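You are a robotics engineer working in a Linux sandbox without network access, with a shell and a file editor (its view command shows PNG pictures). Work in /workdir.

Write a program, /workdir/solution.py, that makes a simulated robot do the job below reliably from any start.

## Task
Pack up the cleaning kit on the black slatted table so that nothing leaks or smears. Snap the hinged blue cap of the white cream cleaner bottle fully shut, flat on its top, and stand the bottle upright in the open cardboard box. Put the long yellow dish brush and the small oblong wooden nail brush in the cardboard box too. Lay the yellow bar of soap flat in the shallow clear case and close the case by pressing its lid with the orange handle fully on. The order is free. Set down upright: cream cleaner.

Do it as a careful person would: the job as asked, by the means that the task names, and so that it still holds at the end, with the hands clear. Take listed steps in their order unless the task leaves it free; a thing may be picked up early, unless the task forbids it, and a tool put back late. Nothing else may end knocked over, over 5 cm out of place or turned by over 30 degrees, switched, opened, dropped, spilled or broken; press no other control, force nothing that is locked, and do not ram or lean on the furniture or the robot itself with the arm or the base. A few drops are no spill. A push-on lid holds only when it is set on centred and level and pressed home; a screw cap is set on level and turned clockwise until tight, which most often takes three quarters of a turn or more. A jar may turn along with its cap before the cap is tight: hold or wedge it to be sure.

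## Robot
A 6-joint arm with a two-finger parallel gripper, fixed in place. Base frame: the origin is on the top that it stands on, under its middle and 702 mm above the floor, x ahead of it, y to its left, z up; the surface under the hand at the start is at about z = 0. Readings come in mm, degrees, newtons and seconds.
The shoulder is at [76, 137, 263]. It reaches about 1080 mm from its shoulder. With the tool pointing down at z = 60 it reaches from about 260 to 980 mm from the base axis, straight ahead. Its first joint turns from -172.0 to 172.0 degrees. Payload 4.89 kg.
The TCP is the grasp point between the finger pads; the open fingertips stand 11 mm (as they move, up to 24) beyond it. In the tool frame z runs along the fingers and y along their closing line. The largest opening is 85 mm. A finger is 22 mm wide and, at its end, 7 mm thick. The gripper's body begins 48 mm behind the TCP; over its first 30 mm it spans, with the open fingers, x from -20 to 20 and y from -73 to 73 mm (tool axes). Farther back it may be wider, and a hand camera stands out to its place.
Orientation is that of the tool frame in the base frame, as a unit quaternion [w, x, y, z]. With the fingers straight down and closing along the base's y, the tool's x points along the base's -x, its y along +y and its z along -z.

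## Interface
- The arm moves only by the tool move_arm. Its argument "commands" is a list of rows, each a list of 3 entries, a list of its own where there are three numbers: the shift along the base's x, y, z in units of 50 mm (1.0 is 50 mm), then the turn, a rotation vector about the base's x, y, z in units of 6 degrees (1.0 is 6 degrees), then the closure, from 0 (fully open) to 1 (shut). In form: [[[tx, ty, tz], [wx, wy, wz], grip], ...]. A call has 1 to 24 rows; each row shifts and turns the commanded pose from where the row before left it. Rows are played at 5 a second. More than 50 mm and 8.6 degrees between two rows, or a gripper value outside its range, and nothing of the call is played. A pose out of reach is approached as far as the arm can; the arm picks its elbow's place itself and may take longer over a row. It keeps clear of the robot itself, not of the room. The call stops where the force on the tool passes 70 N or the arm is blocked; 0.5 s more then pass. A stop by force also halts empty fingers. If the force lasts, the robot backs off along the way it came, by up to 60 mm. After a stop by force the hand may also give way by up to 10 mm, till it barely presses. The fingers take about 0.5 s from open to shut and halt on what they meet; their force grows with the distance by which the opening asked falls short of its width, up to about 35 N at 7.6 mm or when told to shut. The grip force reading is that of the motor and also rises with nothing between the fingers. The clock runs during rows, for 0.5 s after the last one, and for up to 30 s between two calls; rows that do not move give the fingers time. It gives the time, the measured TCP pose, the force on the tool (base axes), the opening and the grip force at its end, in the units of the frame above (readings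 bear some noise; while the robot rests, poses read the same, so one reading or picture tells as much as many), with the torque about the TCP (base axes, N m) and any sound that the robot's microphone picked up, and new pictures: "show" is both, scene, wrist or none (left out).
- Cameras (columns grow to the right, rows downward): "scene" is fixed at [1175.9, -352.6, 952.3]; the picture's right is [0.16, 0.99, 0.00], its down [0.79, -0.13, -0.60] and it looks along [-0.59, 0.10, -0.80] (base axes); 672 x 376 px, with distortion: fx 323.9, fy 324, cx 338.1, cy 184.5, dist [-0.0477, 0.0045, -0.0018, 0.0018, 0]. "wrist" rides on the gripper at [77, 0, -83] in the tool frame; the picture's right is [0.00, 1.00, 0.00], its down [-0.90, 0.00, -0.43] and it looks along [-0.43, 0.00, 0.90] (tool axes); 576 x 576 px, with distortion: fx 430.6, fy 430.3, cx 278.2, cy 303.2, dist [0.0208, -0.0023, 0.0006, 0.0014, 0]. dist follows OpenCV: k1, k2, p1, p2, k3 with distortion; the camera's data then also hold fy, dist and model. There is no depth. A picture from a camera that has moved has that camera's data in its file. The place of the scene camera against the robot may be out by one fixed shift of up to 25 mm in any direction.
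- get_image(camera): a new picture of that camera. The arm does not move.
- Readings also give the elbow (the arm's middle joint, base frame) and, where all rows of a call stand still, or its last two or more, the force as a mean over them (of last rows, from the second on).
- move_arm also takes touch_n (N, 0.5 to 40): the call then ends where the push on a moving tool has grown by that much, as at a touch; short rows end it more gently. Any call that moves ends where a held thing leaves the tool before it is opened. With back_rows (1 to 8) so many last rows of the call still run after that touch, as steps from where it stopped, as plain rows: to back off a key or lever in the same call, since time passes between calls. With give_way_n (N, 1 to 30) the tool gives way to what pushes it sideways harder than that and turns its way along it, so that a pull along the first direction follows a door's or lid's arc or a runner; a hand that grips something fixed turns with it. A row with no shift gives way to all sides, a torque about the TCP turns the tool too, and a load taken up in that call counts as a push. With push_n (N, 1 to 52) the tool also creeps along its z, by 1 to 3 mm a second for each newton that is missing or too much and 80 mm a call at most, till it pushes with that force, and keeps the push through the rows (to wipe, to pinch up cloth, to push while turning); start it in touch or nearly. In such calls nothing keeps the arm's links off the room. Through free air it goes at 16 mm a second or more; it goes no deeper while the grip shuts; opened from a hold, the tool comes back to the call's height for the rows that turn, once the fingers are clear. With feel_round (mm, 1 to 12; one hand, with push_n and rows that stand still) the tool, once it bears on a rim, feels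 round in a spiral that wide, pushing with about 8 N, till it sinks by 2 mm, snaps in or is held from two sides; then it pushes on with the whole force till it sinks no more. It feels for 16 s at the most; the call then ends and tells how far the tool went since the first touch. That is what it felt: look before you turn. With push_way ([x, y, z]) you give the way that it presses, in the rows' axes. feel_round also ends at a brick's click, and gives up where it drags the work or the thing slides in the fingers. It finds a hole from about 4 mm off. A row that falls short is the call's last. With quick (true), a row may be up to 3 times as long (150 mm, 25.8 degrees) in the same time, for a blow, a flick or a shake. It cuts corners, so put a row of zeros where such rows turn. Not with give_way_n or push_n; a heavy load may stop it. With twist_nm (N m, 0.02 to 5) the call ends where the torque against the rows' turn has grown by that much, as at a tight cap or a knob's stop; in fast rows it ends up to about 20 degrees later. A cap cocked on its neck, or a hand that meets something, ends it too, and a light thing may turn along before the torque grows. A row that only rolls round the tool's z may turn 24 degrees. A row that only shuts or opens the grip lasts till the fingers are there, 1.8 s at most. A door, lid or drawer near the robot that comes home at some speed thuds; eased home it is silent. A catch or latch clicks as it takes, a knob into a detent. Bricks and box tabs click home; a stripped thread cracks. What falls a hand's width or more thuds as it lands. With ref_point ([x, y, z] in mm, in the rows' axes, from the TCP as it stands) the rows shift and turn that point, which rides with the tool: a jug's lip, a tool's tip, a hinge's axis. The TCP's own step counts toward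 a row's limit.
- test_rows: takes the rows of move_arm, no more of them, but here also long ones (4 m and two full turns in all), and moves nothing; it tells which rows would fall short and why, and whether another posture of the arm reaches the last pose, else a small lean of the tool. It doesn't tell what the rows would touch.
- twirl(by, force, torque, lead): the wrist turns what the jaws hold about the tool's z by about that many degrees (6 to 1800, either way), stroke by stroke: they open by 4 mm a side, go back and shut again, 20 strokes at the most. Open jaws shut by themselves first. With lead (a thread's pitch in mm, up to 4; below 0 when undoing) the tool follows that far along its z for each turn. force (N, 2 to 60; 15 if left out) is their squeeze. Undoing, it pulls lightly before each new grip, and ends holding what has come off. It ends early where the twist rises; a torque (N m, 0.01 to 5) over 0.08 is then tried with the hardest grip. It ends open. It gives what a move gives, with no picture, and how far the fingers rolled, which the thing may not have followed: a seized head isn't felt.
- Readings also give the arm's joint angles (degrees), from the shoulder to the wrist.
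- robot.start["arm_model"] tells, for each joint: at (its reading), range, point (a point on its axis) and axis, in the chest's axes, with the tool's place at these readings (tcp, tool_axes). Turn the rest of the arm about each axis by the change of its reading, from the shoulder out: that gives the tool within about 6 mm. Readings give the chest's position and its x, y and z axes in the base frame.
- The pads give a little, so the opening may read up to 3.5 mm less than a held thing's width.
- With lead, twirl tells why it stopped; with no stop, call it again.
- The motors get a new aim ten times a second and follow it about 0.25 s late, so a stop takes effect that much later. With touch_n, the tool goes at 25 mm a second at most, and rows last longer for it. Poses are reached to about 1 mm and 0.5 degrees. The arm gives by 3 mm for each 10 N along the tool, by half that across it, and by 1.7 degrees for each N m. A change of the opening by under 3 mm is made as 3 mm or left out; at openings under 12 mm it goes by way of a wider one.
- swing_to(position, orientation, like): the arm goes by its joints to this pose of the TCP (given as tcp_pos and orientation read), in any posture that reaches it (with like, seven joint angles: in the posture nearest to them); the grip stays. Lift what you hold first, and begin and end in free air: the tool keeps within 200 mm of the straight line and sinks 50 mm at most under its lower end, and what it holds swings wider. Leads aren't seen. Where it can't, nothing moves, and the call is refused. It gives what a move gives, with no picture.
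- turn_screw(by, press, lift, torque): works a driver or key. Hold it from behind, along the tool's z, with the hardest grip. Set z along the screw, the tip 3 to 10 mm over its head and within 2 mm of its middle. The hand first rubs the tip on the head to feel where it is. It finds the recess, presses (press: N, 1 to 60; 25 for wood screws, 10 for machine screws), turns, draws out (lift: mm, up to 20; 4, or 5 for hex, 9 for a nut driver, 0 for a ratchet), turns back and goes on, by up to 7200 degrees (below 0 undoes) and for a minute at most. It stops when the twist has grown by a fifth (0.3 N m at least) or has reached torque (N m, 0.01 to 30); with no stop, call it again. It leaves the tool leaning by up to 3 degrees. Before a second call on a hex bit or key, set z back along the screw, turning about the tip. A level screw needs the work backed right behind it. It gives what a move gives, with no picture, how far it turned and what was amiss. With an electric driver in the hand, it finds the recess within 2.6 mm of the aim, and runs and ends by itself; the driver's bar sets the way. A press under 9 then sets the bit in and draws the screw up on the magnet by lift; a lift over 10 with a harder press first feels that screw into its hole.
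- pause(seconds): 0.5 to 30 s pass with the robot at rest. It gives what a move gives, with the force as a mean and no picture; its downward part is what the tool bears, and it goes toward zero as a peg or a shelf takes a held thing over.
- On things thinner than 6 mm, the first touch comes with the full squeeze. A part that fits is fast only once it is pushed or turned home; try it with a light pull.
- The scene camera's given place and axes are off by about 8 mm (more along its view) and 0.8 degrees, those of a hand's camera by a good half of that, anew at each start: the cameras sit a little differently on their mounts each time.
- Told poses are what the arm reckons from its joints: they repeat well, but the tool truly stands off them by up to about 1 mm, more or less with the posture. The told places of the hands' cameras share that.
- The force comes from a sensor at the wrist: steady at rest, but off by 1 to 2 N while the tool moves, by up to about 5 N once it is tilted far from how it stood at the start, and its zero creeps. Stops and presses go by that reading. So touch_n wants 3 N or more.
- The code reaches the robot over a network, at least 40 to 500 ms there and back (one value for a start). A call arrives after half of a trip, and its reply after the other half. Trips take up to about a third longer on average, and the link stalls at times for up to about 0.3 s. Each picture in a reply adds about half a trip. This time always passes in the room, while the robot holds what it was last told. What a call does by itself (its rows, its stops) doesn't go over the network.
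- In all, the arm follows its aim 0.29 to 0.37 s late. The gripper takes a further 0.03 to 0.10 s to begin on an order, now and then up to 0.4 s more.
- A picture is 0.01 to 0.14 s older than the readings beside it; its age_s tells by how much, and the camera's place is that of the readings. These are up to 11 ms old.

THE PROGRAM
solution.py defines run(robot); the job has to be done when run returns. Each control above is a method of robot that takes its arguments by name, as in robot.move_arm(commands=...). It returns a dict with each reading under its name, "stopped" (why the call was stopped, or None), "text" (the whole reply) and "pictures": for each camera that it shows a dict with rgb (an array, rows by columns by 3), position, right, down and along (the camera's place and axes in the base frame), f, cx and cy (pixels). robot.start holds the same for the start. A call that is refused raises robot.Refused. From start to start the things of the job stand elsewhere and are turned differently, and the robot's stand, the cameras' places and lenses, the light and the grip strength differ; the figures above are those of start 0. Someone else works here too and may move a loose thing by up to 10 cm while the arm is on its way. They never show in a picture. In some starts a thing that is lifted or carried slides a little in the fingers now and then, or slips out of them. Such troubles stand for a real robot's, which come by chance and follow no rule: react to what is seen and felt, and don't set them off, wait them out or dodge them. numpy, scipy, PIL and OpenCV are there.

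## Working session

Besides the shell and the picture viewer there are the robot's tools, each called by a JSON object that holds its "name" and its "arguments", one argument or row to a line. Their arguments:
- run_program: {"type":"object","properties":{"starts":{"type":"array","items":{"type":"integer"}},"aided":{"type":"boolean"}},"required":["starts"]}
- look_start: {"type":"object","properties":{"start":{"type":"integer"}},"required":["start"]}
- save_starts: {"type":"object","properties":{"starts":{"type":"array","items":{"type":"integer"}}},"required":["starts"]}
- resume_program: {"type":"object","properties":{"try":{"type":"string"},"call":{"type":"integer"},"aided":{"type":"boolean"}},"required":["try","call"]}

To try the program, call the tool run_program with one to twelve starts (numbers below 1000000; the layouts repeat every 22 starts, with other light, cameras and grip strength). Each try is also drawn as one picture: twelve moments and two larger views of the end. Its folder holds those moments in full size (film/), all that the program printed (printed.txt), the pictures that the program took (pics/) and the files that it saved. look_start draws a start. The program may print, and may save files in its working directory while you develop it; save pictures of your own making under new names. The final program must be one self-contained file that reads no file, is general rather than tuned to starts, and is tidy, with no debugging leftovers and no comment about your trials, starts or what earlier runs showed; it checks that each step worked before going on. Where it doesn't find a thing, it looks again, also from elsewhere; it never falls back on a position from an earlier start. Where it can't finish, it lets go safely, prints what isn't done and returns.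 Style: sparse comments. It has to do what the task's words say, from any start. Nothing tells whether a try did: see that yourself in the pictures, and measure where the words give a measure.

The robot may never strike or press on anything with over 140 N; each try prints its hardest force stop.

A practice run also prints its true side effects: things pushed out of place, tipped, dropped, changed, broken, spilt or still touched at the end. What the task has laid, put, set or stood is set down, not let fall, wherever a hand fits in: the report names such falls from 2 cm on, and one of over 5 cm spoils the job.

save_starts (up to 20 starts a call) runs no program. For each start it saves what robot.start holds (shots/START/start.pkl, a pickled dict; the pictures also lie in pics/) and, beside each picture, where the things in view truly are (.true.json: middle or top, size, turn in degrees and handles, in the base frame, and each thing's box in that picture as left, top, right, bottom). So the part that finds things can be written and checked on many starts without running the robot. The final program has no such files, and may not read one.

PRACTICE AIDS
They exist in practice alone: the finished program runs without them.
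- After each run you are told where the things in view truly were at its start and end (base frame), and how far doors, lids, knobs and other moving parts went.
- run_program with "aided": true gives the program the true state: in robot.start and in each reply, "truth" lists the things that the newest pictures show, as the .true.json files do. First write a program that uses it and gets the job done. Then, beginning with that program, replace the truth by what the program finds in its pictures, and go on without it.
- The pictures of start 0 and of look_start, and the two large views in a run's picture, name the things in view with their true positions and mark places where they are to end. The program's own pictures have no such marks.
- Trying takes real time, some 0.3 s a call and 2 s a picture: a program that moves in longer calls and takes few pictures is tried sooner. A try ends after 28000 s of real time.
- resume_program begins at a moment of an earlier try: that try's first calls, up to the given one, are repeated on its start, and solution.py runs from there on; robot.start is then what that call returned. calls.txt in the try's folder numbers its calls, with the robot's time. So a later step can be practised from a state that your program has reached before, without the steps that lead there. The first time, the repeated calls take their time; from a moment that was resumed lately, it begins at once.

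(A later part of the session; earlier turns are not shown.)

```bash
cd /workdir/w && cat p1.py && cat dev.py && cat mk.sh && cat pl.py
```

```text
"""Packs up the cleaning kit with the wrist camera, touch and sound.

Lengths are in mm, angles in degrees, forces in N, all in the base frame.
A pose is [x, y, z, yaw, pitch, roll]; with all angles 0 the fingers point down.
"""
import contextlib
import itertools
import math
from dataclasses import dataclass, replace

import cv2
import numpy as np
from scipy import ndimage
from scipy.optimize import least_squares, minimize
from scipy.spatial.transform import Rotation

UP = np.array([0.0, 0.0, 1.0])
DOWN = np.diag([-1.0, 1.0, -1.0])
SHOULDER = np.array([60.0, 0.0, 263.0])
UPPER_ARM, FOREARM, SIDE_STEP, WRIST_LINK, HAND = 425.0, 392.0, 134.0, 100.0, 242.0
CAMERA_AT = np.array([77.0, 0.0, -83.0])
CAMERA_TILT = 25.5


class Setback(Exception):
    """A step did not work out and may be tried again."""


# ---------------------------------------------------------------- geometry

def heading(yaw):
    return np.array([math.cos(math.radians(yaw)), math.sin(math.radians(yaw)), 0.0])


def bearing(v):
    return math.degrees(math.atan2(v[1], v[0]))


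def wrap(angle, period=360.0):
    return (angle + period / 2) % period - period / 2


def apart(a, b):
    return math.hypot(a[0] - b[0], a[1] - b[1])


def turned(yaw, pitch=0.0, roll=0.0):
    (a, b, _), (c, d, _), (e, f, _) = heading(yaw), heading(pitch), heading(roll)
    return np.array([[a * c, a * d * f - b * e, a * d * e + b * f],
                     [b * c, b * d * f + a * e, b * d * e - a * f],
                     [-d, c * f, c * e]])


def tool_axes(poses):
    return Rotation.from_euler("ZYX", np.asarray(poses, float)[..., 3:], degrees=True).as_matrix() @ DOWN


def unwound(poses):
    """The poses, each with its yaw on the turn of the last joint that is in range."""
    arm = posture(poses)
    poses[:, 3] += 360 * np.round((arm["first"] - arm["last"] - poses[:, 3]) / 360)
    return poses


def make_pose(point, yaw, pitch=0.0, roll=0.0):
    return unwound(np.array([[*point, yaw, pitch, roll]], float))[0]


def poses_from(points, axes):
    return unwound(np.column_stack([points, Rotation.from_matrix(axes @ DOWN).as_euler("ZYX", degrees=True)]))


def shifted(pose, by):
    return pose + np.array([*by, 0, 0, 0], float)


def at_height(pose, z):
    return shifted(pose, [0, 0, z - pose[2]])


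def posture(poses):
    """Elbow-up inverse kinematics; slack is how far the poses lie inside the arm's reach."""
    axes = tool_axes(poses)
    z = axes[:, :, 2]
    wrist = poses[:, :3] - HAND * z
    out = wrist - SHOULDER
    radius = np.maximum(np.hypot(out[:, 0], out[:, 1]), SIDE_STEP)
    first = np.arctan2(out[:, 1], out[:, 0]) - np.arcsin(SIDE_STEP / radius)
    ahead = np.stack([np.cos(first), np.sin(first), 0 * first], 1)
    left = np.cross(UP, ahead)
    link = np.cross(left, z)
    swing = np.linalg.norm(link, axis=1)
    link /= np.maximum(swing, 1e-6)[:, None]
    knuckle = wrist + WRIST_LINK * link
    s, h = ((knuckle - SHOULDER) * ahead).sum(1), knuckle[:, 2] - SHOULDER[2]
    span = np.hypot(s, h)
    rise = np.arctan2(h, s) + np.arccos(np.clip(
        (span ** 2 + UPPER_ARM ** 2 - FOREARM ** 2) / (2 * span * UPPER_ARM + 1e-6), -1, 1))
    upper = ahead * np.cos(rise)[:, None] + UP * np.sin(rise)[:, None]
    palm = poses[:, :3] - 100 * z - SHOULDER - SIDE_STEP * left
    fold = np.linalg.norm(palm - upper * np.clip((palm * upper).sum(1), 0, UPPER_ARM)[:, None], axis=1)
    x = axes[:, :, 0]
    last = np.degrees(np.arctan2((np.cross(link, x) * z).sum(1), (link * x).sum(1)))
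    slack = np.min([UPPER_ARM + FOREARM - 6 - span, s - 125, fold - 210, 3 * (169 - abs(last)), 300 * (swing - 0.3)], 0)
    return dict(axes=axes, wrist=wrist, knuckle=knuckle, fore=knuckle - SIDE_STEP * left, elbow=SHOULDER + UPPER_ARM * upper,
                first=np.degrees(first), last=last, slack=slack)


def between(a, b, shares):
    """Poses from a to b; long ways go round the base."""
    shares = np.asarray(shares, float)
    poses = a + (b - a) * shares[:, None]
    if apart(a, b) > 150:
        ra, rb = apart(a, SHOULDER), apart(b, SHOULDER)
        ta, tb = bearing(a[:3] - SHOULDER), bearing(b[:3] - SHOULDER)
        r, t = ra + (rb - ra) * shares, np.radians(ta + (tb - ta) * shares)
        poses[:, 0], poses[:, 1] = SHOULDER[0] + r * np.cos(t), SHOULDER[1] + r * np.sin(t)
    return poses


def sampled(waypoints, step=20.0):
    parts = [np.array(waypoints[:1])]
    for a, b in zip(waypoints, waypoints[1:]):
        n = 1 + int(max(np.linalg.norm(b[:3] - a[:3]), 2.5 * np.abs(b[3:] - a[3:]).max()) / step)
        parts.append(between(a, b, np.arange(1, n + 1) / n))
    return np.concatenate(parts)


def fingertip(opening):
    """How far the fingertips stand beyond the TCP."""
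    return float(np.interp(opening, [0, 17, 38, 60, 85], [24.1, 24.4, 22.7, 19.0, 11.0]))


def hand_balls(opening):
    """Balls [x, y, z, radius] in the tool frame that cover the gripper and its camera."""
    half, tip = opening / 2, fingertip(opening)
    balls = [[0, 0, z, 39] for z in range(-240, -90, 30)]
    balls += [[0, 0, -70, 24], [80, 0, -92, 22], [80, 0, -114, 22], [50, 0, -120, 16], [-42, 0, -85, 22]]
    for side in (-1, 1):
        balls += [[x, side * (half + 3), tip - back, 5] for x in (-7, 7) for back in (5, 15, 27)]
        balls += [[0, side * y, z, 19] for y, z in ((half + 12, tip - 48), (half / 2 + 34, tip - 68), (46 + half / 6, -72))]
    return np.array(balls, float)


def block(centre, yaw, size, bottom, top):
    """An upright obstacle: [x, y, z, yaw, half length, half width, half height]."""
    return [centre[0], centre[1], (bottom + top) / 2, yaw, size[0] / 2, size[1] / 2, (top - bottom) / 2]


STAND = [block((10, -35), 0, (276, 352), 62, 102), block((-90, -168), 0, (56, 56), 100, 1400),
         block((60, 0), 0, (150, 150), 0, 330)]


def gaps(points, radii, blocks, far=100.0):
    """Least distance, up to `far`, from the balls (poses x balls x 3) to each block, for each pose."""
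    least = np.full((len(points), len(blocks) + 1), far)
    points = points.astype(np.float32)
    low, high = points.min(0) - radii[:, None] - far, points.max(0) + radii[:, None] + far
    for k, (x, y, z, yaw, *half) in enumerate(blocks):
        c, s, _ = heading(yaw)
        extent = np.array([abs(c) * half[0] + abs(s) * half[1], abs(s) * half[0] + abs(c) * half[1], half[2]])
        near = ((low < [x, y, z] + extent) & (high > [x, y, z] - extent)).all(1)
        if near.any():
            dx, dy, dz = (points[:, near, i] - np.float32(v) for i, v in enumerate((x, y, z)))
            a, b, h = abs(c * dx + s * dy) - half[0], abs(c * dy - s * dx) - half[1], abs(dz) - half[2]
            distance = np.sqrt(np.maximum(a, 0) ** 2 + np.maximum(b, 0) ** 2 + np.maximum(h, 0) ** 2)
            distance += np.minimum(np.maximum(np.maximum(a, b), h), 0)
            least[:, k] = np.minimum((distance - radii[near]).min(1), far)
    return least


def clearances(poses, balls, blocks, far=100.0):
    """For each pose, the room between each block and the arm with its tool-frame balls; last, the reach to spare."""
    poses = np.atleast_2d(poses)
    arm = posture(poses)
    links = [arm[a] + (arm[b] - arm[a]) * t
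             for a, b, n in (("wrist", "knuckle", 3), ("knuckle", "fore", 4), ("fore", "elbow", 9))
             for t in np.arange(1, n + 1) / n]
    points = np.concatenate([poses[:, None, :3] + balls[:, :3] @ arm["axes"].transpose(0, 2, 1), np.stack(links, 1)], 1)
    room = gaps(points, np.concatenate([balls[:, 3], np.full(len(links), 43.0)]), blocks, far)
    room[:, -1] = np.where(arm["slack"] < 0, arm["slack"] - 50, far)
    return room


def drawn_in(pose):
    """The pose, moved along the line to the base just as far as the arm's reach asks."""
    out = heading(bearing(pose[:3] - SHOULDER)) * (1 if apart(pose, SHOULDER) > 550 else -1)
    tries = np.array([shifted(pose, -out * d) for d in range(0, 400, 10)])
    return tries[np.argmax(posture(tries)["slack"] > 3)]


def low_ways(start, goal, lowest):
    """Ways that climb to a high goal late, those with the least area under them first."""
    climb, aside = 80 / max(apart(start, goal), 100), heading(bearing(goal - start) + 90)
    detours, ranked = [d for d in (0, -60, 60, -120) if abs(d) < 0.18 * apart(start, goal)], []
    for share, height, extra, detour in itertools.product(np.arange(0.9 - climb, 0, -0.07), (0, 40, 60), (3, 22), detours):
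        foot, crest = shifted(between(start, goal, [share, share + climb]), detour * aside)
        low, high = max(start[2], lowest + height), goal[2] + extra
        area = apart(start, foot) * (height + 40) + apart(crest, goal) * (high - lowest + 40) + 60 * abs(detour)
        ranked.append((area, [at_height(start, low), at_height(foot, low), at_height(crest, high), goal]))
    return [way for _, way in sorted(ranked, key=lambda r: r[0])]


def high_ways(start, goal, lowest):
    """Ways up, across and down, the lowest first."""
    for height, inward in [*itertools.product(range(0, 400, 20), (0, 60)), *itertools.product(range(0, 400, 40), (200,))]:
        ends = [at_height(p, max(p[2], lowest + height)) for p in (start, goal)]
        ends = [shifted(p, -inward * (apart(p, SHOULDER) > 600) * heading(bearing(p[:3] - SHOULDER))) for p in ends]
        yield [drawn_in(p) for p in ends] + [goal]


def route(start, goal, balls, blocks, lowest, sag=None):
    """The lowest way that keeps clear, most so of tall things, and its least room; a load may hang lower by `sag`."""
    laden = sag is not None
    flat, wall, tall = (42, 25 + sag, 40) if laden else (25, 25, 80)
    tops = np.array([z + half for _, _, z, *_, half in blocks])
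    margins = np.append(np.select([tops < 60, tops < 120, tops < 150, tops < 300], [flat, 25, wall, tall], 25), 0)
    need = np.minimum(margins, clearances(np.array([start, goal]), balls, blocks).min(0) - 2)
    low = low_ways(start, goal, lowest) if laden and goal[2] > start[2] + 80 else ()
    best = None
    for way in itertools.chain(low, high_ways(start, goal, lowest)):
        way = [p for before, p in zip([start] + way, way) if np.abs(p - before).max() > 0.1] or [goal]
        room = clearances(sampled([start] + way), balls, blocks).min(0)
        lack = np.maximum(need - room, 0).sum() + 5 * np.maximum(np.minimum(need, 12) - room, 0).sum()
        if best is None or lack < best[0] - 3:
            best = lack, way, (room - np.minimum(need, 0)).min()
        if lack < 1:
            break
    return best[1:]


# ---------------------------------------------------------------- motion

class Arm:
    def __init__(self, robot):
        self.robot = robot
        self.closure = 0.0
        self.loaded = False
        self.sounds = ""
        self.read(robot.start)

    def read(self, reply):
        self.reply = reply
        w, x, y, z = reply["orientation"]
        self.axes = Rotation.from_quat([x, y, z, w]).as_matrix()
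        self.pose = poses_from([reply["tcp_pos"]], self.axes[None])[0]
        self.point = self.pose[:3]
        self.opening = reply["opening"]
        self.stopped = reply["stopped"]
        self.sounds += "".join(line for line in reply["text"].split("\n") if line.startswith("heard"))

    def play(self, steps, show="none", **options):
        """Plays steps [shift in mm, turn in degrees] until one of them is stopped."""
        rows = [[[float(v) / 50 for v in s[:3]], [float(v) / 6 for v in s[3:]], self.closure] for s in steps]
        while rows:
            now, rows = rows[:24], rows[24:]
            try:
                self.read(self.robot.move_arm(commands=now, show="none" if rows else show, **options))
            except self.robot.Refused as refusal:
                raise Setback(f"a move was refused ({refusal})") from refusal
            if self.loaded and self.opening < 3:
                raise Setback("it slipped out of the fingers")
            if self.stopped:
                return False
        return True

    def rest(self, rows=1, **options):
        self.play([np.zeros(6)] * rows, **options)

    def steps(self, waypoints, speed, ease):
        poses = [self.pose]
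        for goal in waypoints:
            start = poses[-1]
            line = between(start, goal, np.linspace(0, 1, 9))
            length = 8 * np.linalg.norm(np.diff(line[:, :3], axis=0), axis=1).max()
            n = max(1, math.ceil(max(length, 5.8 * np.abs(goal[3:] - start[3:]).sum()) / speed))
            pace = [0.3, 0.7] + [1.0] * (n - 2) + [0.7, 0.3] if ease and n > 1 else [1.0] * n
            poses += list(between(start, goal, np.cumsum(pace) / sum(pace)))
        poses = np.array(poses)
        axes = tool_axes(poses)
        turns = Rotation.from_matrix(axes[1:] @ axes[:-1].transpose(0, 2, 1)).as_rotvec(degrees=True)
        return list(np.hstack([np.diff(poses[:, :3], axis=0), turns]))

    def move(self, *waypoints, speed=47.0, rest=0, **options):
        """Goes through the poses at up to `speed` mm a row; a stop on the way is a setback."""
        steps = self.steps(waypoints, speed, ease=speed > 10) + [np.zeros(6)] * rest
        if not self.play(steps, **options):
            raise Setback(self.stopped)

    def lift(self, height, speed=14.0, **options):
        self.move(drawn_in(shifted(self.pose, height * UP)), speed=speed, **options)

    def settle(self, pose):
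        """Takes out what is left between the pose reached and the pose wanted."""
        for _ in range(3):
            if np.linalg.norm(pose[:3] - self.point) < 0.5 and np.abs(pose[3:] - self.pose[3:]).max() < 0.25:
                break
            self.move(pose, speed=5.0, rest=1)

    def feel(self, *waypoints, force=3.0, speed=2.0):
        """Creeps through the poses and tells whether it touched something."""
        if self.play(self.steps(waypoints, speed, ease=False), touch_n=force):
            return False
        if "force" not in self.stopped:
            raise Setback(self.stopped)
        return True

    def set_opening(self, width):
        self.loaded = False
        self.closure = float(np.interp(width, [0, 17.2, 25.6, 37.9, 60.1, 85.3], [1, 0.8, 0.7, 0.55, 0.3, 0]))
        self.rest(2)

    def release(self, play):
        """Eases the grip before it opens, so that nothing is flung aside."""
        width = self.opening
        for more in (-3.5, -0.5, 3, play) if width > 16 else (play,):
            self.set_opening(width + more)

    def push(self):
        """The mean upward force on the resting tool."""
        self.rest(3)
        return (self.reply.get("mean force") or self.reply["wrist_force"])[2]

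    def snapped(self):
        return "snap" in self.sounds or "click" in self.sounds

    def press(self, most=55.0):
        """Pushes down from a light touch until something snaps home, and comes back to a light touch."""
        start, zero, depth = self.pose, self.push(), 0.0
        for _ in range(24):
            home = self.snapped()
            if not self.play([np.array([0, 0, -2.0, 0, 0, 0]), np.zeros(6)]):
                break
            depth += 2
            if home or self.reply["wrist_force"][2] - zero > most:
                break
        self.play([np.array([0, 0, min(depth, 30) / 4, 0, 0, 0])] * 4 + [np.zeros(6)])
        self.feel(shifted(start, -9 * UP), speed=1.0)


# ================= development hooks
import pickle, time as _time, os as _os, zlib as _zlib
np.set_printoptions(precision=1, suppress=True, linewidth=200)
_T, _LOG, _OUT = {}, [], open('dev.txt', 'w')
_N = {'soap': 'bar of soap', 'bottle': 'cream cleaner', 'box': 'dispatch carton', 'case': 'clear case', 'lid': 'clear case lid'}
def _p(*a): print(*a, file=_OUT, flush=True)
def _s(s): return 'None' if s is None else '(%.1f %.1f %.1f y%.1f p%.0f r%.0f sw%.0f s%.2f)' % (s.x, s.y, s.z, s.yaw, s.pitch, s.roll, s.swing, s.score)
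def _t(n):
    t = _T.get(_N.get(n, n))
    if not t: return ''
    return 'T%s y%s t%s' % (t['centre'], t.get('yaw'), t.get('tilt')) + (' piv%s h%s' % (_T['case handle']['pivot'], _T['case handle']['now']) if n == 'lid' and 'case handle' in _T else '') + (' cap%s' % _T['cream cleaner flip lid']['now'] if n == 'bottle' and 'cream cleaner flip lid' in _T else '')
def _e(n, s):
    t = _T.get(_N.get(n, n))
    if not t or s is None: return ''
    return 'err%s' % (s.placed([0, 0, {'soap': 15, 'nail brush': 17, 'dish brush': 20, 'bottle': 103, 'box': 65, 'case': 17, 'lid': -7}[n]]) - t['centre'])
_calls = [0]
_read = Arm.read
def _r(self, reply):
    _read(self, reply); _calls[0] += 1
    for t in reply.get('truth') or []:
        if 'centre' in t:
            o = _T.get(t['name'])
            if o and ('brush' not in t['name'] or t['name'] in ('nail brush', 'dish brush')) and 'handle' not in t['name'] and 'flip' not in t['name'] and np.linalg.norm(np.subtract(o['centre'], t['centre'])) > 3 and not (_J and _J[0].hold and _N.get(_J[0].hold.name, _J[0].hold.name) == t['name']):
                _p('      moved', t['name'], o['centre'], '->', t['centre'], o.get('yaw'), t.get('yaw'), 't', t.get('tilt'), 'tcp', self.point)
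            _T[t['name']] = t
    heard = [l for l in reply['text'].split('\n') if l.startswith('heard')]
    if heard or (reply['stopped'] and 'changed' not in reply['stopped']): _p('      #%d' % (_calls[0] - 1), heard, (reply['stopped'] or '')[:60], self.point, 'open', self.opening)
Arm.read = _r
_J = []
def _wrap(cls, name, fmt):
    f = getattr(cls, name)
    def g(self, *a, **k):
        if cls is not Arm and not _J: _J.append(self)
        try: r = f(self, *a, **k)
        except Setback as e:
            _p('  !! #%d' % (_calls[0] - 1), name, [x for x in a if isinstance(x, str)], e); raise
        m = fmt(self, r, *a)
        if m: _p('#%d t%.0f' % (_calls[0] - 1, (self if cls is Arm else self.arm).reply['time_s']), name, m)
        return r
    setattr(cls, name, g)
_wrap(Worker, 'take_stock', lambda s, r: str(s.eye.mount) + ' ' + ' '.join('%s %.2f' % (n, v.score) for n, v in s.known.items()))
_wrap(Worker, 'search', lambda s, r, n, v, *a: len(v) < 2 and '%s %s %s %s' % (n, _s(r), _e(n, r), _t(n) if r is None else ''))
_wrap(Worker, 'search_anyhow', lambda s, r, n, v, *a: '%s %s %s %s' % (n, _s(r), _e(n, r), _t(n)))
_fs = fit_shape; _last = [None]
def fit_shape(*a, **k): _last[0] = _fs(*a, **k); return _last[0]
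_wrap(Worker, 'still_there', lambda s, r, n, *a: '%s %s d=%s dyaw %.1f s%.2f %s' % (n, bool(r), s.known[n].local(_last[0].point)[:2], wrap(_last[0].yaw - s.known[n].yaw), _last[0].score, _e(n, s.known[n])))
_wrap(Worker, 'grasp', lambda s, r, n, p, o: '%s open %.1f pose %s local %s' % (n, s.arm.opening, s.arm.pose, s.known[n].local(s.arm.point)))
_wrap(Worker, 'pick', lambda s, r, n: '')
_wrap(Worker, 'bring', lambda s, r: '%s held %s %s' % (r, _e(s.hold.name, s.known[s.hold.name]), _t(s.hold.name)))
_wrap(Worker, 'target_moved', lambda s, r, v: ('MOVED' if r else 'no') + (' %.2f' % agreement('soap', [v], s.known['soap'], parts_of('lid', s.known['lid'])) if s.hold.name == 'lid' else ''))
_wrap(Worker, 'lower', lambda s, r, *a: '%.1f' % r)
_wrap(Worker, 'put_back', lambda s, r, *a: 'ok')
_wrap(Job, 'pack', lambda s, r, n: '%s DONE %s' % (n, _t(n)))
_wrap(Job, 'shut_cap', lambda s, r: 'DONE height %.1f %s' % (s.cap_height, _t('bottle')))
_wrap(Job, 'seat_lid', lambda s, r, p, aim: '%s aim %s %s case %s' % (r, aim[:2], _t('lid'), _t('case')))
_wrap(Job, 'fold_handle', lambda s, r, *a: _t('lid'))
_wrap(Job, 'close_case', lambda s, r: 'DONE %s' % _t('lid'))
_wrap(Arm, 'press', lambda s, r, *a: 'snapped %s z %.1f' % (s.snapped(), s.point[2]))
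_fh = find_held_lid
def find_held_lid(v, spot, tool):
    r = _fh(v, spot, tool); (tool.z < 80 or r.roll < -8 or r.score < 0.85) and _p('   held lid', _s(r), 'off', (r.point - spot.point)[:2], 'tcp z %.1f' % tool.z, _t('lid')); return r
_pic = Worker.picture
def _picture(self):
    v = _pic(self); r = dict(self.arm.reply); c = dict(r['pictures']['wrist']); c['rgb'] = cv2.imencode('.png', c['rgb'])[1]
    r['pictures'] = {'wrist': c}; r.pop('wrist', None)
    r.update(call=_calls[0] - 1, T=dict(_T), known={n: dict(vars(s)) for n, s in self.known.items()}, held=self.hold and self.hold.name, mount=self.eye.mount.copy(), gain=self.eye.gain.copy())
    _LOG.append(r); return v
Worker.picture = _picture
_run = run
def run(robot):
    t = _time.process_time()
    try: _run(robot)
    finally:
        [pickle.dump(_LOG[k:k + 60], open('log%s.pkl' % (k // 60 or ''), 'wb')) for k in range(0, len(_LOG), 60)]; _p('cpu %.0f pictures %d' % (_time.process_time() - t, len(_LOG)))
#!/bin/bash
cd /workdir/w; cat p1.py p2.py p3.py p4.py p5.py $1 > ../solution.py; python -m pyflakes ../solution.py 2>/dev/null | head; python -c "import ast;ast.parse(open('/workdir/solution.py').read())"; wc -l ../solution.py
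import json,glob,sys,cv2
from lg import sheet
d='/workdir/runs/'+sys.argv[1]
if len(sys.argv)==2:
    for p in sorted(glob.glob(d+'/pics/*_wrist.json')):
        print(p[-14:-11],*[round(v) for v in json.load(open(p))['position']], end=' | ')
else:
    ims=[]
    for k in map(int,sys.argv[2:]):
        im=cv2.imread(f'{d}/pics/{k:03d}_wrist.png')[...,::-1].copy(); cv2.putText(im,str(k),(5,25),0,0.8,(0,255,0),2); ims.append(im)
    sheet(ims,'sheet.png',4,380)
```

```bash
cd /workdir/w && cat p2.py p3.py
```

```text
# ---------------------------------------------------------------- camera

# hue from, hue to, least saturation, least chroma
COLOURS = dict(yellow=(40, 64, 0.3, 30), brown=(18, 42, 0.25, 7), wood=(22, 40, 0.27, 24),
               blue=(203, 245, 0.26, 16), orange=(-12, 22, 0.5, 45))
MOUNT_SPREAD = np.array([4, 4, 6, 0.4, 0.4, 0.4])


def disc(diameter):
    return cv2.getStructuringElement(cv2.MORPH_ELLIPSE, (int(diameter) | 1,) * 2)


class View:
    """A wrist picture, freed of distortion, with the camera's corrected place."""

    def __init__(self, reply, eye):
        picture = reply["pictures"]["wrist"]
        self.eye = eye
        self.told_at = np.array(picture["position"], float)
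        self.told_axes = Rotation.from_matrix(np.array([picture[k] for k in ("right", "down", "along")]).T).as_matrix()
        self.focal = np.array([picture["f"], picture.get("fy", picture["f"])], float)
        self.middle = np.array([picture["cx"], picture["cy"]], float)
        lens = np.array([[self.focal[0], 0, self.middle[0]], [0, self.focal[1], self.middle[1]], [0, 0, 1]])
        rgb = np.ascontiguousarray(picture["rgb"], np.uint8)
        maps = cv2.initUndistortRectifyMap(lens, np.array(picture.get("dist", np.zeros(5)), float), None, lens,
                                           rgb.shape[1::-1], cv2.CV_32FC1)
        self.rgb = cv2.remap(rgb, *maps, cv2.INTER_CUBIC, borderMode=cv2.BORDER_REPLICATE)
        self.free = self.beside_fingers(reply["opening"])
        self.features = None
        self.update()

    def update(self):
        self.at = self.told_at + self.told_axes @ self.eye.mount[:3]
        self.axes = self.told_axes @ Rotation.from_rotvec(self.eye.mount[3:], degrees=True).as_matrix()
        self.masks = {}

    def beside_fingers(self, opening):
        free = np.ones(self.rgb.shape[:2], np.uint8)
        half, tip, tilt = opening / 2, fingertip(opening), math.radians(CAMERA_TILT)
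        axes = np.array([[0, 1, 0], [-math.cos(tilt), 0, -math.sin(tilt)], [-math.sin(tilt), 0, math.cos(tilt)]]).T
        profile = ((half - 5, tip + 5), (half + 13, tip + 5), (half - 5, tip - 60), (half + 24, tip - 60), (half / 2 + 53, -46))
        for side in (-1, 1):
            q = (np.array([[x, side * y, z] for x in (-16, 16) for y, z in profile]) - CAMERA_AT) @ axes
            pixels = q[:, :2] / q[:, 2:] * self.focal + self.middle
            cv2.fillConvexPoly(free, cv2.convexHull(pixels.astype(np.int32)), 0)
        return free

    def balanced(self, blur=0.9):
        return cv2.GaussianBlur((self.rgb * self.eye.gain).astype(np.float32), (0, 0), blur)

    def surround(self, image, width):
        """The image without the bright patches on the table that are narrower than `width`."""
        small = cv2.resize(image, None, fx=0.25, fy=0.25, interpolation=cv2.INTER_AREA)
        small = cv2.morphologyEx(small, cv2.MORPH_OPEN, disc(0.25 * width * self.focal[0] / max(self.at[2] - 40, 80)))
        return cv2.resize(small, image.shape[::-1])

    def mask(self, colour):
        if colour not in self.masks:
            hue, saturation, value = cv2.split(cv2.cvtColor(self.balanced(), cv2.COLOR_RGB2HSV))
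            low, high, least, chroma = COLOURS[colour]
            # close up, the wood is seen at a glancing angle and looks pale
            pale = np.clip(self.at[2] / 330, 0.4, 1) if colour == "wood" else 1.0
            mask = ((hue - low) % 360 < high - low) & (saturation > least * pale) & (saturation * value > chroma * pale)
            if colour == "yellow":
                mask |= (self.rgb[..., :2].min(2) > 225) & (abs(hue - 60) < 25) & (saturation > 0.13)
            if colour == "wood":
                mask &= value > 1.25 * self.surround(value, 55)
            self.masks[colour] = mask.astype(np.uint8)
        return self.masks[colour]

    def whiteness(self):
        """1 on white things, 0 on the pale floor and on clutter, -1 elsewhere."""
        if "white" not in self.masks:
            _, saturation, value = cv2.split(cv2.cvtColor(self.balanced(), cv2.COLOR_RGB2HSV))
            pale = (saturation < 0.2) & (value > 70)
            white = (value > 1.4 * self.surround(value, 130)) & (self.silhouette(self.eye.clutter) == 0)
            self.masks["white"] = np.where(pale, white, -1).astype(np.int8)
        return self.masks["white"]

    def project(self, points):
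        q = (np.asarray(points, float) - self.at) @ self.axes
        return q[..., :2] / np.maximum(q[..., 2:], 10.0) * self.focal + self.middle

    def sight(self, pixels):
        """Lines of sight in the camera's own axes."""
        return np.column_stack([(pixels - self.middle) / self.focal, np.ones(len(pixels))])

    def silhouette(self, parts):
        """The pixels that convex parts, each given by its corners, cover."""
        canvas = np.zeros(self.free.shape, np.uint8)
        for part in parts:
            cv2.fillConvexPoly(canvas, cv2.convexHull(np.rint(self.project(part) * 16).astype(np.int32)), 1, shift=4)
        return canvas

    def beside(self, hidden):
        return self.free & (1 - self.silhouette(hidden))

    def sample(self, image, usable, points):
        """The image's values where a grid of points appears, and whether they are usable."""
        pixels = self.project(points).astype(np.float32)
        return (cv2.remap(np.asarray(image, np.float32), pixels, None, cv2.INTER_LINEAR),
                cv2.remap(usable, pixels, None, cv2.INTER_NEAREST) > 0)


def crossing(at_a, ray_a, at_b, ray_b):
    """By how much pairs of rays miss each other, and how far along each they come closest."""
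    normal = np.cross(ray_a, ray_b)
    size = np.linalg.norm(normal, axis=1) + 1e-9
    normal, gap = normal / size[:, None], at_b - at_a
    return ((gap * normal).sum(1), (np.cross(gap, ray_b) * normal).sum(1) / size,
            (np.cross(gap, ray_a) * normal).sum(1) / size)


class Eye:
    """What is learnt from the pictures: the colour balance, the camera's error of mounting and the white clutter."""

    def __init__(self):
        self.mount = np.zeros(6)
        self.gain = np.ones(3)
        self.clutter = []
        self.views = []
        self.pairs = []

    def take(self, reply):
        view = View(reply, self)
        if len(self.views) < 80:
            self.views.append(view)
        return view

    def balance(self, views):
        pixels = np.concatenate([v.rgb[::4, ::4].reshape(-1, 3) for v in views]).astype(float)
        low, high = np.percentile(pixels.sum(1), [15, 50])
        table = pixels[(pixels.sum(1) >= low) & (pixels.sum(1) <= high)].mean(0)
        self.gain = 32 / np.maximum(table, 8)

    def match(self, a, b):
        if len(a.features[0]) < 2 or len(b.features[0]) < 2 or np.linalg.norm(a.at - b.at) < 60:
            return
        distance = np.sqrt(np.maximum(2 - 2 * a.features[1] @ b.features[1].T, 0))
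        nearest, two = distance.argmin(1), np.partition(distance, 1, axis=1)
        sure = (two[:, 0] < 0.8 * two[:, 1]) & (distance.argmin(0)[nearest] == np.arange(len(nearest)))
        sight_a, sight_b = a.sight(a.features[0][sure, :2]), b.sight(b.features[0][nearest[sure], :2])
        miss, far_a, far_b = crossing(a.at, sight_a @ a.axes.T, b.at, sight_b @ b.axes.T)
        z = a.at[2] + far_a * (sight_a @ a.axes[2])
        doubt = np.hypot(0.4, np.hypot(far_a, far_b) / 860 * np.maximum(1, a.features[0][sure, 2] / 4))
        for k in np.flatnonzero((abs(miss) < 20 + 0.02 * far_a) & (np.minimum(far_a, far_b) > 80) & (abs(z + 260) < 540)):
            self.pairs.append((a.told_at, a.told_axes, sight_a[k], b.told_at, b.told_axes, sight_b[k], doubt[k]))

    def calibrate(self):
        """Finds the mounting with which the rays to features seen twice meet."""
        sift = cv2.SIFT_create(nfeatures=1500, contrastThreshold=0.015, enable_precise_upscale=True)
        for k, view in enumerate(self.views):
            if view.features is None:
                grey = 255 * (cv2.cvtColor(view.rgb, cv2.COLOR_RGB2GRAY) / 255) ** 0.7
                spots, codes = sift.detectAndCompute(grey.astype(np.uint8), view.free)
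                codes = np.sqrt(codes / np.maximum(codes.sum(1, keepdims=True), 1)) if spots else None
                view.features = np.array([[*s.pt, s.size] for s in spots]), codes
                for other in self.views[:k][:30]:
                    self.match(other, view)
        if len(self.pairs) > 40:
            at_a, axes_a, sight_a, at_b, axes_b, sight_b, doubt = map(np.array, zip(*self.pairs))

            def errors(mount):
                turn = Rotation.from_rotvec(mount[3:], degrees=True).as_matrix()
                miss = crossing(at_a + axes_a @ mount[:3], np.einsum("nij,nj->ni", axes_a @ turn, sight_a),
                                at_b + axes_b @ mount[:3], np.einsum("nij,nj->ni", axes_b @ turn, sight_b))[0] / doubt
                return np.append(np.sign(miss) * np.sqrt(np.log1p(miss ** 2)), mount / MOUNT_SPREAD)

            # the slats look alike, and their false matches make false minima
            firsts = np.vstack([self.mount, np.diag(MOUNT_SPREAD), -np.diag(MOUNT_SPREAD)])
            self.mount = min((least_squares(errors, first, x_scale=MOUNT_SPREAD) for first in firsts), key=lambda fit: fit.cost).x
        for view in self.views:
            view.update()

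# ---------------------------------------------------------------- the things

BOX_INSIDE, BOX_OUTSIDE, BOX_FLOOR, BOX_TOP = (301, 181), (350, 230), 6.0, 130.0
CASE_SIZE, CASE_CORNER, CASE_FLOOR, CASE_TOP = (265, 155), 28.0, 4.0, 34.0
CAP_TOP, HINGE, FLIP_THICKNESS = 207.0, 19.5, 8.6
BAR, LID_TILT, PIVOT_ON_TABLE, PIVOT_ON_CASE = 26.2, 4.0, 14.0, 43.0
# level of the outline, its length, width, share of its rectangle and narrowest part that counts
LOOSE = {"soap": (15, 88, 58, 0.88, 26), "nail brush": (27, 97, 38, 0.92, 12), "dish brush": (20, 248, 45, 0.55, 7)}


@dataclass
class Spot:
    """Where a thing is; `swing` is the angle of the cap's flip lid or of the lid's handle."""
    x: float
    y: float
    yaw: float
    z: float = 0.0
    pitch: float = 0.0
    roll: float = 0.0
    swing: float = 0.0
    score: float = 0.0

    @staticmethod
    def of(point, axes, swing=0.0):
        yaw = bearing(axes[:, 0])
        rest = turned(-yaw) @ axes
        pitch, roll = bearing([rest[0, 0], -rest[2, 0]]), bearing([rest[1, 1], -rest[1, 2]])
        return Spot(point[0], point[1], yaw, point[2], pitch, roll, swing)

    @property
    def point(self):
        return np.array([self.x, self.y, self.z])

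    @property
    def axes(self):
        return turned(self.yaw, self.pitch, self.roll)

    @property
    def tilt(self):
        return math.degrees(math.acos(np.clip(self.axes[2, 2], -1, 1)))

    def placed(self, points):
        return np.asarray(points, float) @ self.axes.T + self.point

    def local(self, points):
        return (np.asarray(points, float) - self.point) @ self.axes

    def nudged(self, frame, x=0.0, y=0.0, z=0.0, yaw=0.0, pitch=0.0, roll=0.0, swing=0.0):
        """The spot, shifted along and turned about the axes of another."""
        axes = frame.axes
        turn = axes @ turned(yaw, pitch, roll) @ axes.T
        return Spot.of(frame.point + axes @ [x, y, z] + turn @ (self.point - frame.point), turn @ self.axes, self.swing + swing)


def ring(a, b, z, squareness=2.0):
    t = np.linspace(0, 2 * np.pi, 24, endpoint=False)
    x, y = (np.sign(v) * np.abs(v) ** (2 / squareness) for v in (np.cos(t), np.sin(t)))
    return np.column_stack([a * x, b * y, np.full(len(t), z)])


def tube(*joints):
    """Convex pieces along a chain of balls [x, y, z, radius]."""
    ball = np.array([p for p in itertools.product((-1, 0, 1), repeat=3) if any(p)], float)
    ball /= np.linalg.norm(ball, axis=1, keepdims=True)
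    return [np.vstack([ball * a[3] + a[:3], ball * b[3] + b[:3]]) for a, b in zip(joints, joints[1:])]


def cuboid(size, bottom, top):
    return np.array([[x * size[0] / 2, y * size[1] / 2, z] for x in (-1, 1) for y in (-1, 1) for z in (bottom, top)])


# The bottle's yaw points from its hinge across the cap, the dish brush's to its head.
# The lid's origin lies between the pivots of its handle, whose bar is on the -y side.
SHAPES = {
    "soap": ("yellow", [np.vstack([ring(39, 22, 1, 3), ring(43, 28, 10, 3.5), ring(43, 28, 20, 3.5), ring(39, 22, 29, 3)])]),
    "nail brush": ("wood", [np.vstack([ring(47, 18, 21, 6), ring(47, 18, 31, 6), ring(44, 15, 34, 6)])]),
    "dish brush": ("yellow", tube([-115, 0, 6, 12], [-50, 0, 13, 12.5], [20, 0, 28, 8.5], [88, 0, 33, 10])
                   + [np.vstack([ring(20.5, 20.5, 23), ring(20.5, 20.5, 34)]) + [97, 0, 0]]),
    "bottle": ("blue", [np.vstack([ring(20, 20, 188), ring(20, 20, CAP_TOP - 1)])]),
    "tuft": ("white", [np.vstack([ring(25, 25, 1), ring(20.5, 20.5, 23), ring(20.5, 20.5, 34)]) + [98, 0, 0]]),
    "bristles": ("white", [np.vstack([ring(45, 16, 1, 6), ring(47, 18, 21, 6), ring(47, 18, 33, 6)])]),
    "body": ("white", [np.vstack([ring(22, 39, 5, 2.5), ring(23, 40, 100, 2.5), ring(22, 35, 150, 2.5), ring(20, 21, 186)])]),
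    "box": ("brown", [np.vstack([cuboid((312, 192), 0, BOX_TOP), cuboid((344, 186), 45, 45), cuboid((304, 224), 45, 45)])]),
    "lid": ("orange", tube(*[[x, -y, 0, 4.8] for x, y in zip((-90, -79, -66, -42, 42, 66, 79, 90),
                                                             (0, 0, 19, BAR, BAR, 19, 0, 0))])
            + [cuboid((8, 18), -5, 5) + [x, 0, 0] for x in (-93.5, 93.5)]),
}
PALE_PART = {"bottle": "body", "dish brush": "tuft", "nail brush": "bristles"}
# pitch, roll and height with which a fallen thing may rest on the table; pitches and rolls with which it may lean
RESTS = {"soap": [(0, 0, 0)], "nail brush": [(0, 0, 0), (0, 90, 18), (0, 180, 34)], "lid": [],
         "dish brush": [(0, 0, 0), (-5, 140, 25), (-5, -140, 25)], "bottle": [(0, 0, 0), (90, 0, 23), (0, 90, 40)]}
LEANS = {"soap": [[(0, 0), (25, 0), (0, 30)], [(0, 75)]],
         "nail brush": [[(pitch, roll) for pitch in (0, -30, 30)] for roll in (0, 90)],
         "dish brush": [[(pitch, roll) for pitch in (0, -20, 20, -40, 40)] for roll in (0, 90, 180, 270)],
         "bottle": [[(tilt, 0) for tilt in (0, 30, 60, 90)], [(0, tilt) for tilt in (30, 60, 90)]],
         "lid": [[(pitch, roll) for pitch in (0, -8, 8)] for roll in (0, -45, -90)]}
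FLIP_LID = np.vstack([ring(20, 20, 0), ring(20, 20, FLIP_THICKNESS)]) + [HINGE, 0, 0]
BOX_WALLS = [np.vstack([cuboid((12, 196), 0, BOX_TOP + 2) + [154, 0, 0], cuboid((24, 196), 45, 45) + [166, 0, 0]]),
             np.vstack([cuboid((316, 12), 0, BOX_TOP + 2) + [0, 94, 0], cuboid((316, 24), 45, 45) + [0, 106, 0]])]


def parts_of(name, spot):
    """The convex parts of the thing that have its colour."""
    parts = SHAPES[name][1]
    if name == "bottle":
        parts = parts + [FLIP_LID @ turned(0, -spot.swing).T + [-HINGE, 0, CAP_TOP]]
    axes = spot.axes @ turned(0, 0, -spot.swing * (name == "lid"))
    return [part @ axes.T + spot.point for part in parts]


def solids_of(name, spot):
< truncated lines 287-310 >
...nt


def colour_map(views, colour, grid, hidden=()):
    return fuse(views, [(v.mask(colour), v.beside(hidden)) for v in views], grid)


def blobs(mask, grid, least):
    """Each patch as a spot whose yaw points to its wider end, with its length, width and share of its rectangle."""
    step = grid[0, 1, 0] - grid[0, 0, 0]
    count, labels, stats, _ = cv2.connectedComponentsWithStats(mask.astype(np.uint8))
    for k in np.flatnonzero(stats[1:, cv2.CC_STAT_AREA] * step ** 2 > least) + 1:
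        points = grid[labels == k]
        yaw = bearing(np.linalg.eigh(np.cov(points[:, :2].T))[1][:, 1])
        local = points @ turned(yaw)
        low, high = np.percentile(local, [0.2, 99.8], axis=0)
        length, width = (high - low + step)[:2]
        if (local[:, 0] < low[0] + 40).sum() > (local[:, 0] > high[0] - 40).sum():
            facing = yaw + 180
        else:
            facing = yaw
        x, y, _ = turned(yaw) @ (low + high) / 2
        yield Spot(x, y, wrap(facing)), length, width, len(points) * step ** 2 / (length * width)


def agreement(name, views, spot, hidden=()):
    """The colour's share inside the thing's silhouettes less its share just outside them."""
    hit = area = halo = rim = 0
    for view in views:
        free, mask = view.beside(hidden), view.mask(SHAPES[name][0])
        shape = view.silhouette(parts_of(name, spot))
        around = (cv2.dilate(shape, disc(17)) - cv2.dilate(shape, disc(7))) & free
        hit, area = hit + np.count_nonzero(shape & free & mask), area + np.count_nonzero(shape & free)
        halo, rim = halo + np.count_nonzero(around & mask), rim + np.count_nonzero(around)
    return hit / area - halo / max(rim, 1) if area > 150 else 0.0


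def coverage(names, views, hidden=()):
    """A function of a spot: the pixels of the right colour less those of a wrong one within the shapes' silhouettes."""
    def layer(name, view):
        weights = np.maximum(2.0 * view.mask(SHAPES[names[0]][0]) - 1, -1 if name == names[0] else view.whiteness())
        weights = cv2.GaussianBlur((weights * view.beside(hidden)).astype(np.float32), (0, 0), 1.5)
        return weights if name == names[0] else 0.4 * weights

    layers = {name: [layer(name, view) for view in views] for name in names}

    def covered(spot):
        total = 0.0
        for name in names:
            parts = parts_of(name, spot)
            for view, weights in zip(views, layers[name]):
                shape = view.silhouette(parts)
                total += cv2.mean(weights, shape)[0] * cv2.countNonZero(shape)
        return total

    return covered


def fit_shape(name, views, guesses, hidden=(), frame=None, also=(), **free):
    """Moves the best of the guesses until its silhouettes cover the colour; `free` gives the ways and first steps."""
    covered = coverage((name, *also), views, hidden)
    best, steps = max(guesses, key=covered), np.vstack([np.zeros(len(free)), np.diag(list(free.values()))])
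    frame = frame or Spot(best.x, best.y, best.yaw, best.z)
    for scale in (1.0, -0.3):
        found = minimize(lambda p: -covered(best.nudged(frame, **dict(zip(free, p)))), steps[0], method="Nelder-Mead",
                         options=dict(initial_simplex=steps * scale, xatol=0.08, fatol=np.inf, maxfev=400)).x
        best = best.nudged(frame, **dict(zip(free, found)))
    return replace(best, score=agreement(name, views, best, hidden))


def best_of(spots, least):
    return max((s for s in spots if s.score > least), key=lambda s: s.score, default=None)


def find_loose(name, views, centre, reach, hidden=(), floor=0.0):
    level, length, width, fill, thinnest = LOOSE[name]
    step = 1.0 if reach < 300 else 2.0
    grid = level_grid(centre, reach, floor + level, step)
    mask = (colour_map(views, SHAPES[name][0], grid, hidden)[0] > 0.45).astype(np.uint8)
    mask = cv2.morphologyEx(mask, cv2.MORPH_CLOSE, disc(6 / step))
    if name == "dish brush":
        mask &= 1 - cv2.dilate(cv2.morphologyEx(mask, cv2.MORPH_OPEN, disc(53 / step)), disc(12 / step))
    mask = cv2.morphologyEx(mask, cv2.MORPH_OPEN, disc(thinnest / step))
    return best_of([replace(s, z=floor, score=1 - 2 * abs(long / length - 1) - abs(wide / width - 1) - abs(share - fill))
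                    for s, long, wide, share in blobs(mask, grid, 1200)], 0.2)


def find_clutter(views, centre, reach, hidden):
    """Convex parts that cover the white things on the table."""
    grid = level_grid(centre, reach, 15.0, 16.0)
    share, _ = fuse(views, [(v.whiteness() > 0, v.beside(hidden)) for v in views], grid)
    return [cuboid((34, 34), -15, 20) + point for point in grid[share > 0.6]]


def find_box(views, centre, reach, hidden=()):
    grid = level_grid(centre, reach, BOX_TOP - 2, 4.0)
    mask = (colour_map(views, "brown", grid, hidden)[0] > 0.6).astype(np.uint8)
    patches = [s for s, *_ in blobs(cv2.morphologyEx(mask, cv2.MORPH_CLOSE, disc(13)), grid, 15000)]
    return best_of([fit_shape("box", views, [replace(s, yaw=s.yaw + d) for d in range(0, 180, 15)], hidden, x=15, y=15, yaw=6)
                    for s in patches], 0.55)


def find_bottle(views, centre, reach, floor=0.0):
    grid = level_grid(centre, reach, floor + CAP_TOP - 4, 2.0)
    share, count = colour_map(views, "blue", grid)
    votes = cv2.GaussianBlur(((2 * share - 1) * count).astype(np.float32), (0, 0), 5)
    peaks = (votes == cv2.dilate(votes, disc(11))) & (votes > 0.1)
    found = []
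    for x, y, _ in grid[peaks][np.argsort(-votes[peaks])][:3]:
        gaping = [Spot(x, y, yaw, floor, swing=swing) for yaw in range(0, 360, 20) for swing in (60, 110, 145)]
        found.append(fit_shape("bottle", views, gaping, x=4, y=4, yaw=12, swing=15))
        found.append(fit_shape("bottle", views, [Spot(x, y, 0, floor)], x=4, y=4))
    found = [s for s in found if s.score > 0.55 and (s.swing == 0 or 30 < s.swing < 160)]
    best = max(found, key=coverage(["bottle"], views), default=None)
    if best and best.swing == 0:
        turns = [replace(best, yaw=yaw) for yaw in range(0, 180, 10)]
        body = fit_shape("bottle", views, turns, parts_of("bottle", best), also=["body"], yaw=5)
        best.yaw = body.yaw
    return best


def find_lid(views, centre, reach, z=PIVOT_ON_TABLE, roll=-LID_TILT):
    grid = level_grid(centre, reach, z, 2.0)
    mask = cv2.dilate((colour_map(views, "orange", grid)[0] > 0.3).astype(np.uint8), disc(5))
    found = []
    for patch, length, *_ in blobs(mask, grid, 1500):
        if 130 < length < 250:
            guesses = [Spot(*(patch.point + heading(yaw + 90) * 11 + heading(yaw) * along)[:2], yaw, z, roll=roll)
                       for yaw in (patch.yaw, patch.yaw + 180) for along in range(-40, 41, 8)]
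            found.append(fit_shape("lid", views, guesses, x=3, y=3, yaw=2))
    return best_of(found, 0.55)


def find_fallen(name, views, centre, reach, hidden, props):
    """The thing in any attitude: its shape is tried wherever the views agree on its colour."""
    grids = np.array([level_grid(centre, reach, z, 4.0) for z in range(8, 220, 8)])
    share, count = colour_map(views, SHAPES[name][0], grids.reshape(-1, *grids.shape[2:]), hidden)
    votes = np.where((share > 0.6) & (count > 1), share ** 4, 0).reshape(grids.shape[:3])
    labels, count = ndimage.label(votes > 0, np.ones((3, 3, 3)))
    weights = np.bincount(labels.ravel(), votes.ravel(), count + 1)
    middle = np.vstack(parts_of(name, Spot(0, 0, 0))).mean(0)
    also, found = [PALE_PART[name]] if name in PALE_PART else [], []
    covered = coverage((name, *also), views, hidden)

    def guess(seed, attitudes):
        frames = [turned(yaw, pitch, roll) for yaw in range(0, 360, 12) for pitch, roll in attitudes]
        return max((Spot.of(seed - axes @ middle, axes) for axes in frames), key=covered)

    def likely(spot):
        """A thing leans or lies high only where a prop bears its upper half."""
        balls = HANDLING[name].balls
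        centres = spot.placed(balls[:, :3])
        upper, underside = centres[:, 2] > centres[:, 2].mean() - 5, (centres[:, 2] - balls[:, 3]).min()
        if name == "lid" or underside > -18 and gaps(centres[None, upper], balls[upper, 3], props).min() < 15:
            return 1.0
        return 0.0 if abs(underside) > 18 else 0.9 if centres[:, 2].max() < 65 else 0.6 * (name == "bottle")

    for k in [k for k in np.argsort(-weights)[:3] if weights[k] > max(8, 0.1 * weights.max())]:
        seed = np.average(grids[labels == k], 0, votes[labels == k] ** 3)
        for *attitude, z in RESTS[name]:
            spot = fit_shape(name, views, [guess(seed, [attitude])], hidden, Spot(*seed[:2], 0), also, x=6, y=6, z=6, yaw=8)
            found.append((spot, 1.08 if -7 < spot.z - z < 13 else likely(spot)))
        for attitudes in LEANS[name]:
            first = guess(seed, attitudes)
            spot = fit_shape(name, views, [first], hidden, Spot.of(seed, first.axes), also,
                             x=8, y=5, z=8, yaw=8, pitch=8, roll=12)
            found.append((spot, likely(spot)))
    found = [(spot, trust) for spot, trust in found if trust and spot.score > (0.35 if name == "bottle" else 0.5)]
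    return max(found, key=lambda f: f[1] * covered(f[0]), default=[None])[0]


def lid_under(handle, yaw):
    """The lid under a handle that was fitted on its own; if that stands up, the lid is turned least from `yaw`."""
    roll = -LID_TILT * (handle.z < PIVOT_ON_TABLE + 6)
    both = [Spot.of(handle.point, handle.axes @ turned(0, flip)) for flip in (0, 180)]
    both = [replace(s, roll=roll, swing=wrap(roll - s.roll), score=handle.score) for s in both]
    return min(both, key=lambda s: abs(wrap(s.yaw - yaw)) + 999 * (abs(s.swing - 45) > 80))


def find_held_lid(view, spot, tool):
    """The held lid, whose handle may have slid or rolled between the fingers."""
    bar = Spot.of(spot.placed(turned(0, 0, -spot.swing) @ [0, -BAR, 0]), turned(wrap(tool.yaw - spot.yaw, 180)) @ spot.axes)
    flat = Spot.of(bar.placed([0, BAR, 0]), bar.axes)
    guesses = [flat.nudged(bar, roll=-swing) for swing in range(0, 120, 15)]
    handle = fit_shape("lid", [view], guesses, (), bar, x=3, y=1, z=2, pitch=2, roll=6)
    x, y, _ = handle.point - tool.axes[:, 1] * tool.local(handle.placed([0, -BAR, 0]))[1]
    return Spot(x, y, bar.yaw, spot.z, handle.pitch, handle.roll + spot.swing, spot.swing, handle.score)


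def case_rim():
    """Points round the case's rim and their inward normals."""
    a, b = CASE_SIZE[0] / 2 - CASE_CORNER, CASE_SIZE[1] / 2 - CASE_CORNER
    quarter = [(x, b, 90) for x in np.arange(1.0, a, 2)] + [(a, y, 0) for y in np.arange(1.0, b, 2)]
    quarter += [(a, b, t) for t in np.arange(5, 90, 10)]
    points = np.array([[x, y, CASE_TOP] + (CASE_CORNER - 0.2) * heading(t) for x, y, t in quarter])
    normals = -np.array([heading(t) for _, _, t in quarter])
    signs = [(x, y, 1) for x in (-1, 1) for y in (-1, 1)]
    return np.vstack([points * s for s in signs]), np.vstack([normals * s for s in signs])


RIM, RIM_NORMALS = case_rim()


def faint_lines(view, hidden):
    """The blue channel's fine detail, and where it is free of glare and of the gaps between the slats."""
    red, _, blue = cv2.split(view.balanced(0.6))
    detail = blue - cv2.GaussianBlur(cv2.morphologyEx(blue, cv2.MORPH_OPEN, disc(13)), (0, 0), 8)
    bright = (cv2.morphologyEx(red, cv2.MORPH_TOPHAT, disc(13)) > 50) & (red > 0.92 * blue)
    bright |= red > 135
    bright = cv2.dilate(cv2.morphologyEx(bright.astype(np.uint8), cv2.MORPH_OPEN, np.ones((2, 2))), disc(5))
    return np.clip(detail, -30, 70), view.beside(hidden) & (1 - bright)


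def rough_case(views, layers, centre, reach):
    step = 1.4
    grid = level_grid(centre, reach, CASE_TOP, step)
    detail, count = fuse(views, layers, grid)
    detail = np.where(count > 0, cv2.GaussianBlur(detail.astype(np.float32), (0, 0), 0.6), np.nan).astype(np.float32)
    middle, best = (len(grid) - 1) / 2, Spot(0, 0, 0, score=-1)
    for yaw in np.arange(0, 180, 2.0):
        spin = cv2.getRotationMatrix2D((middle, middle), yaw, 1)
        image, score = cv2.warpAffine(detail, spin, detail.shape, borderValue=np.nan), 0
        for axis, side in itertools.product((0, 1), (-1, 1)):
            edge = np.nan_to_num(np.clip((image - np.roll(image, -2 * side, 1 - axis)) / 10, -1, 1))
            edge = cv2.blur(edge, (1, 9) if axis == 0 else (9, 1))
            span = int((CASE_SIZE[1 - axis] - 2 * CASE_CORNER) / step)
            edge = cv2.blur(cv2.dilate(edge, np.ones((1, 3) if axis == 0 else (3, 1))), (1, span) if axis == 0 else (span, 1))
            score = score + np.roll(edge, -side * round((CASE_SIZE[axis] / 2 - 0.7) / step), 1 - axis)
        _, top, _, cell = cv2.minMaxLoc(score)
        if top > best.score:
            x, y, _ = grid[0, 0] + step * (middle + turned(yaw) @ [cell[0] - middle, cell[1] - middle, 0])
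            best = Spot(x, y, yaw, score=top)
    return best


def rim_contrast(views, layers, spot, outside, inside):
    """How much brighter it is just inside each point of the rim than outside, and which points are seen."""
    grid = spot.placed([RIM - outside * RIM_NORMALS, RIM + inside * RIM_NORMALS])
    values, seen = map(np.array, zip(*[v.sample(*layer, grid) for v, layer in zip(views, layers)]))
    seen = seen.all(1)
    rise = np.tanh((values[:, 1] - values[:, 0]) / (10 * outside ** -0.7 + 6)) * seen
    return rise.sum(0) / np.maximum(seen.sum(0), 1), seen.any(0)


def fit_case(views, layers, rough):
    def contrast(pose, *spans):
        return rim_contrast(views, layers, Spot(*pose), *spans)

    pose = max(([rough.x + x, rough.y + y, rough.yaw + t] for x in (-2, 0, 2) for y in (-2, 0, 2) for t in (-1, 0, 1)),
               key=lambda p: contrast(p, 3.0, 1.2)[0].sum())
    for spans in ((3.0, 1.2), (0.9, 0.9)):
        pose = minimize(lambda p: -contrast(p, *spans)[0].sum(), pose, method="Nelder-Mead", options=dict(
            initial_simplex=np.vstack([pose, pose + np.diag([0.8, 0.8, 0.4])]), xatol=0.05, fatol=np.inf)).x
    line, seen = contrast(pose, 2.5, 1.1)
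    sides = [line[seen & (RIM_NORMALS[:, k] * s > 0.7)] for k in (0, 1) for s in (-1, 1)]
    sides = sorted(side.sum() / max(len(side), 25) for side in sides)
    return Spot(*pose, score=(sides[0] + sides[1]) / 2)


def find_case(views, centre, reach, hidden=(), guess=None):
    """The clear case shows as little more than a thin bright line along its rim."""
    layers = [faint_lines(v, hidden) for v in views]
    return best_of([fit_case(views, layers, rough) for rough in (rough_case(views, layers, centre, reach), guess) if rough], 0.38)


def rim_shows(view, case, hidden):
    """Whether what a near view shows of the case's rim lies where it should."""
    layers = [(2 * view.balanced(1.2)[..., 2], faint_lines(view, hidden)[1])]
    tries = [rim_contrast([view], layers, case.nudged(case, x, y), 2.5, 1.1) for x in range(-4, 5, 2) for y in range(-4, 5, 2)]
    return any(line.sum() >= 0.55 * seen.sum() for line, seen in tries)
```

```bash
cd /workdir/w && ./mk.sh dev.py
```

```text
1765 ../solution.py
```

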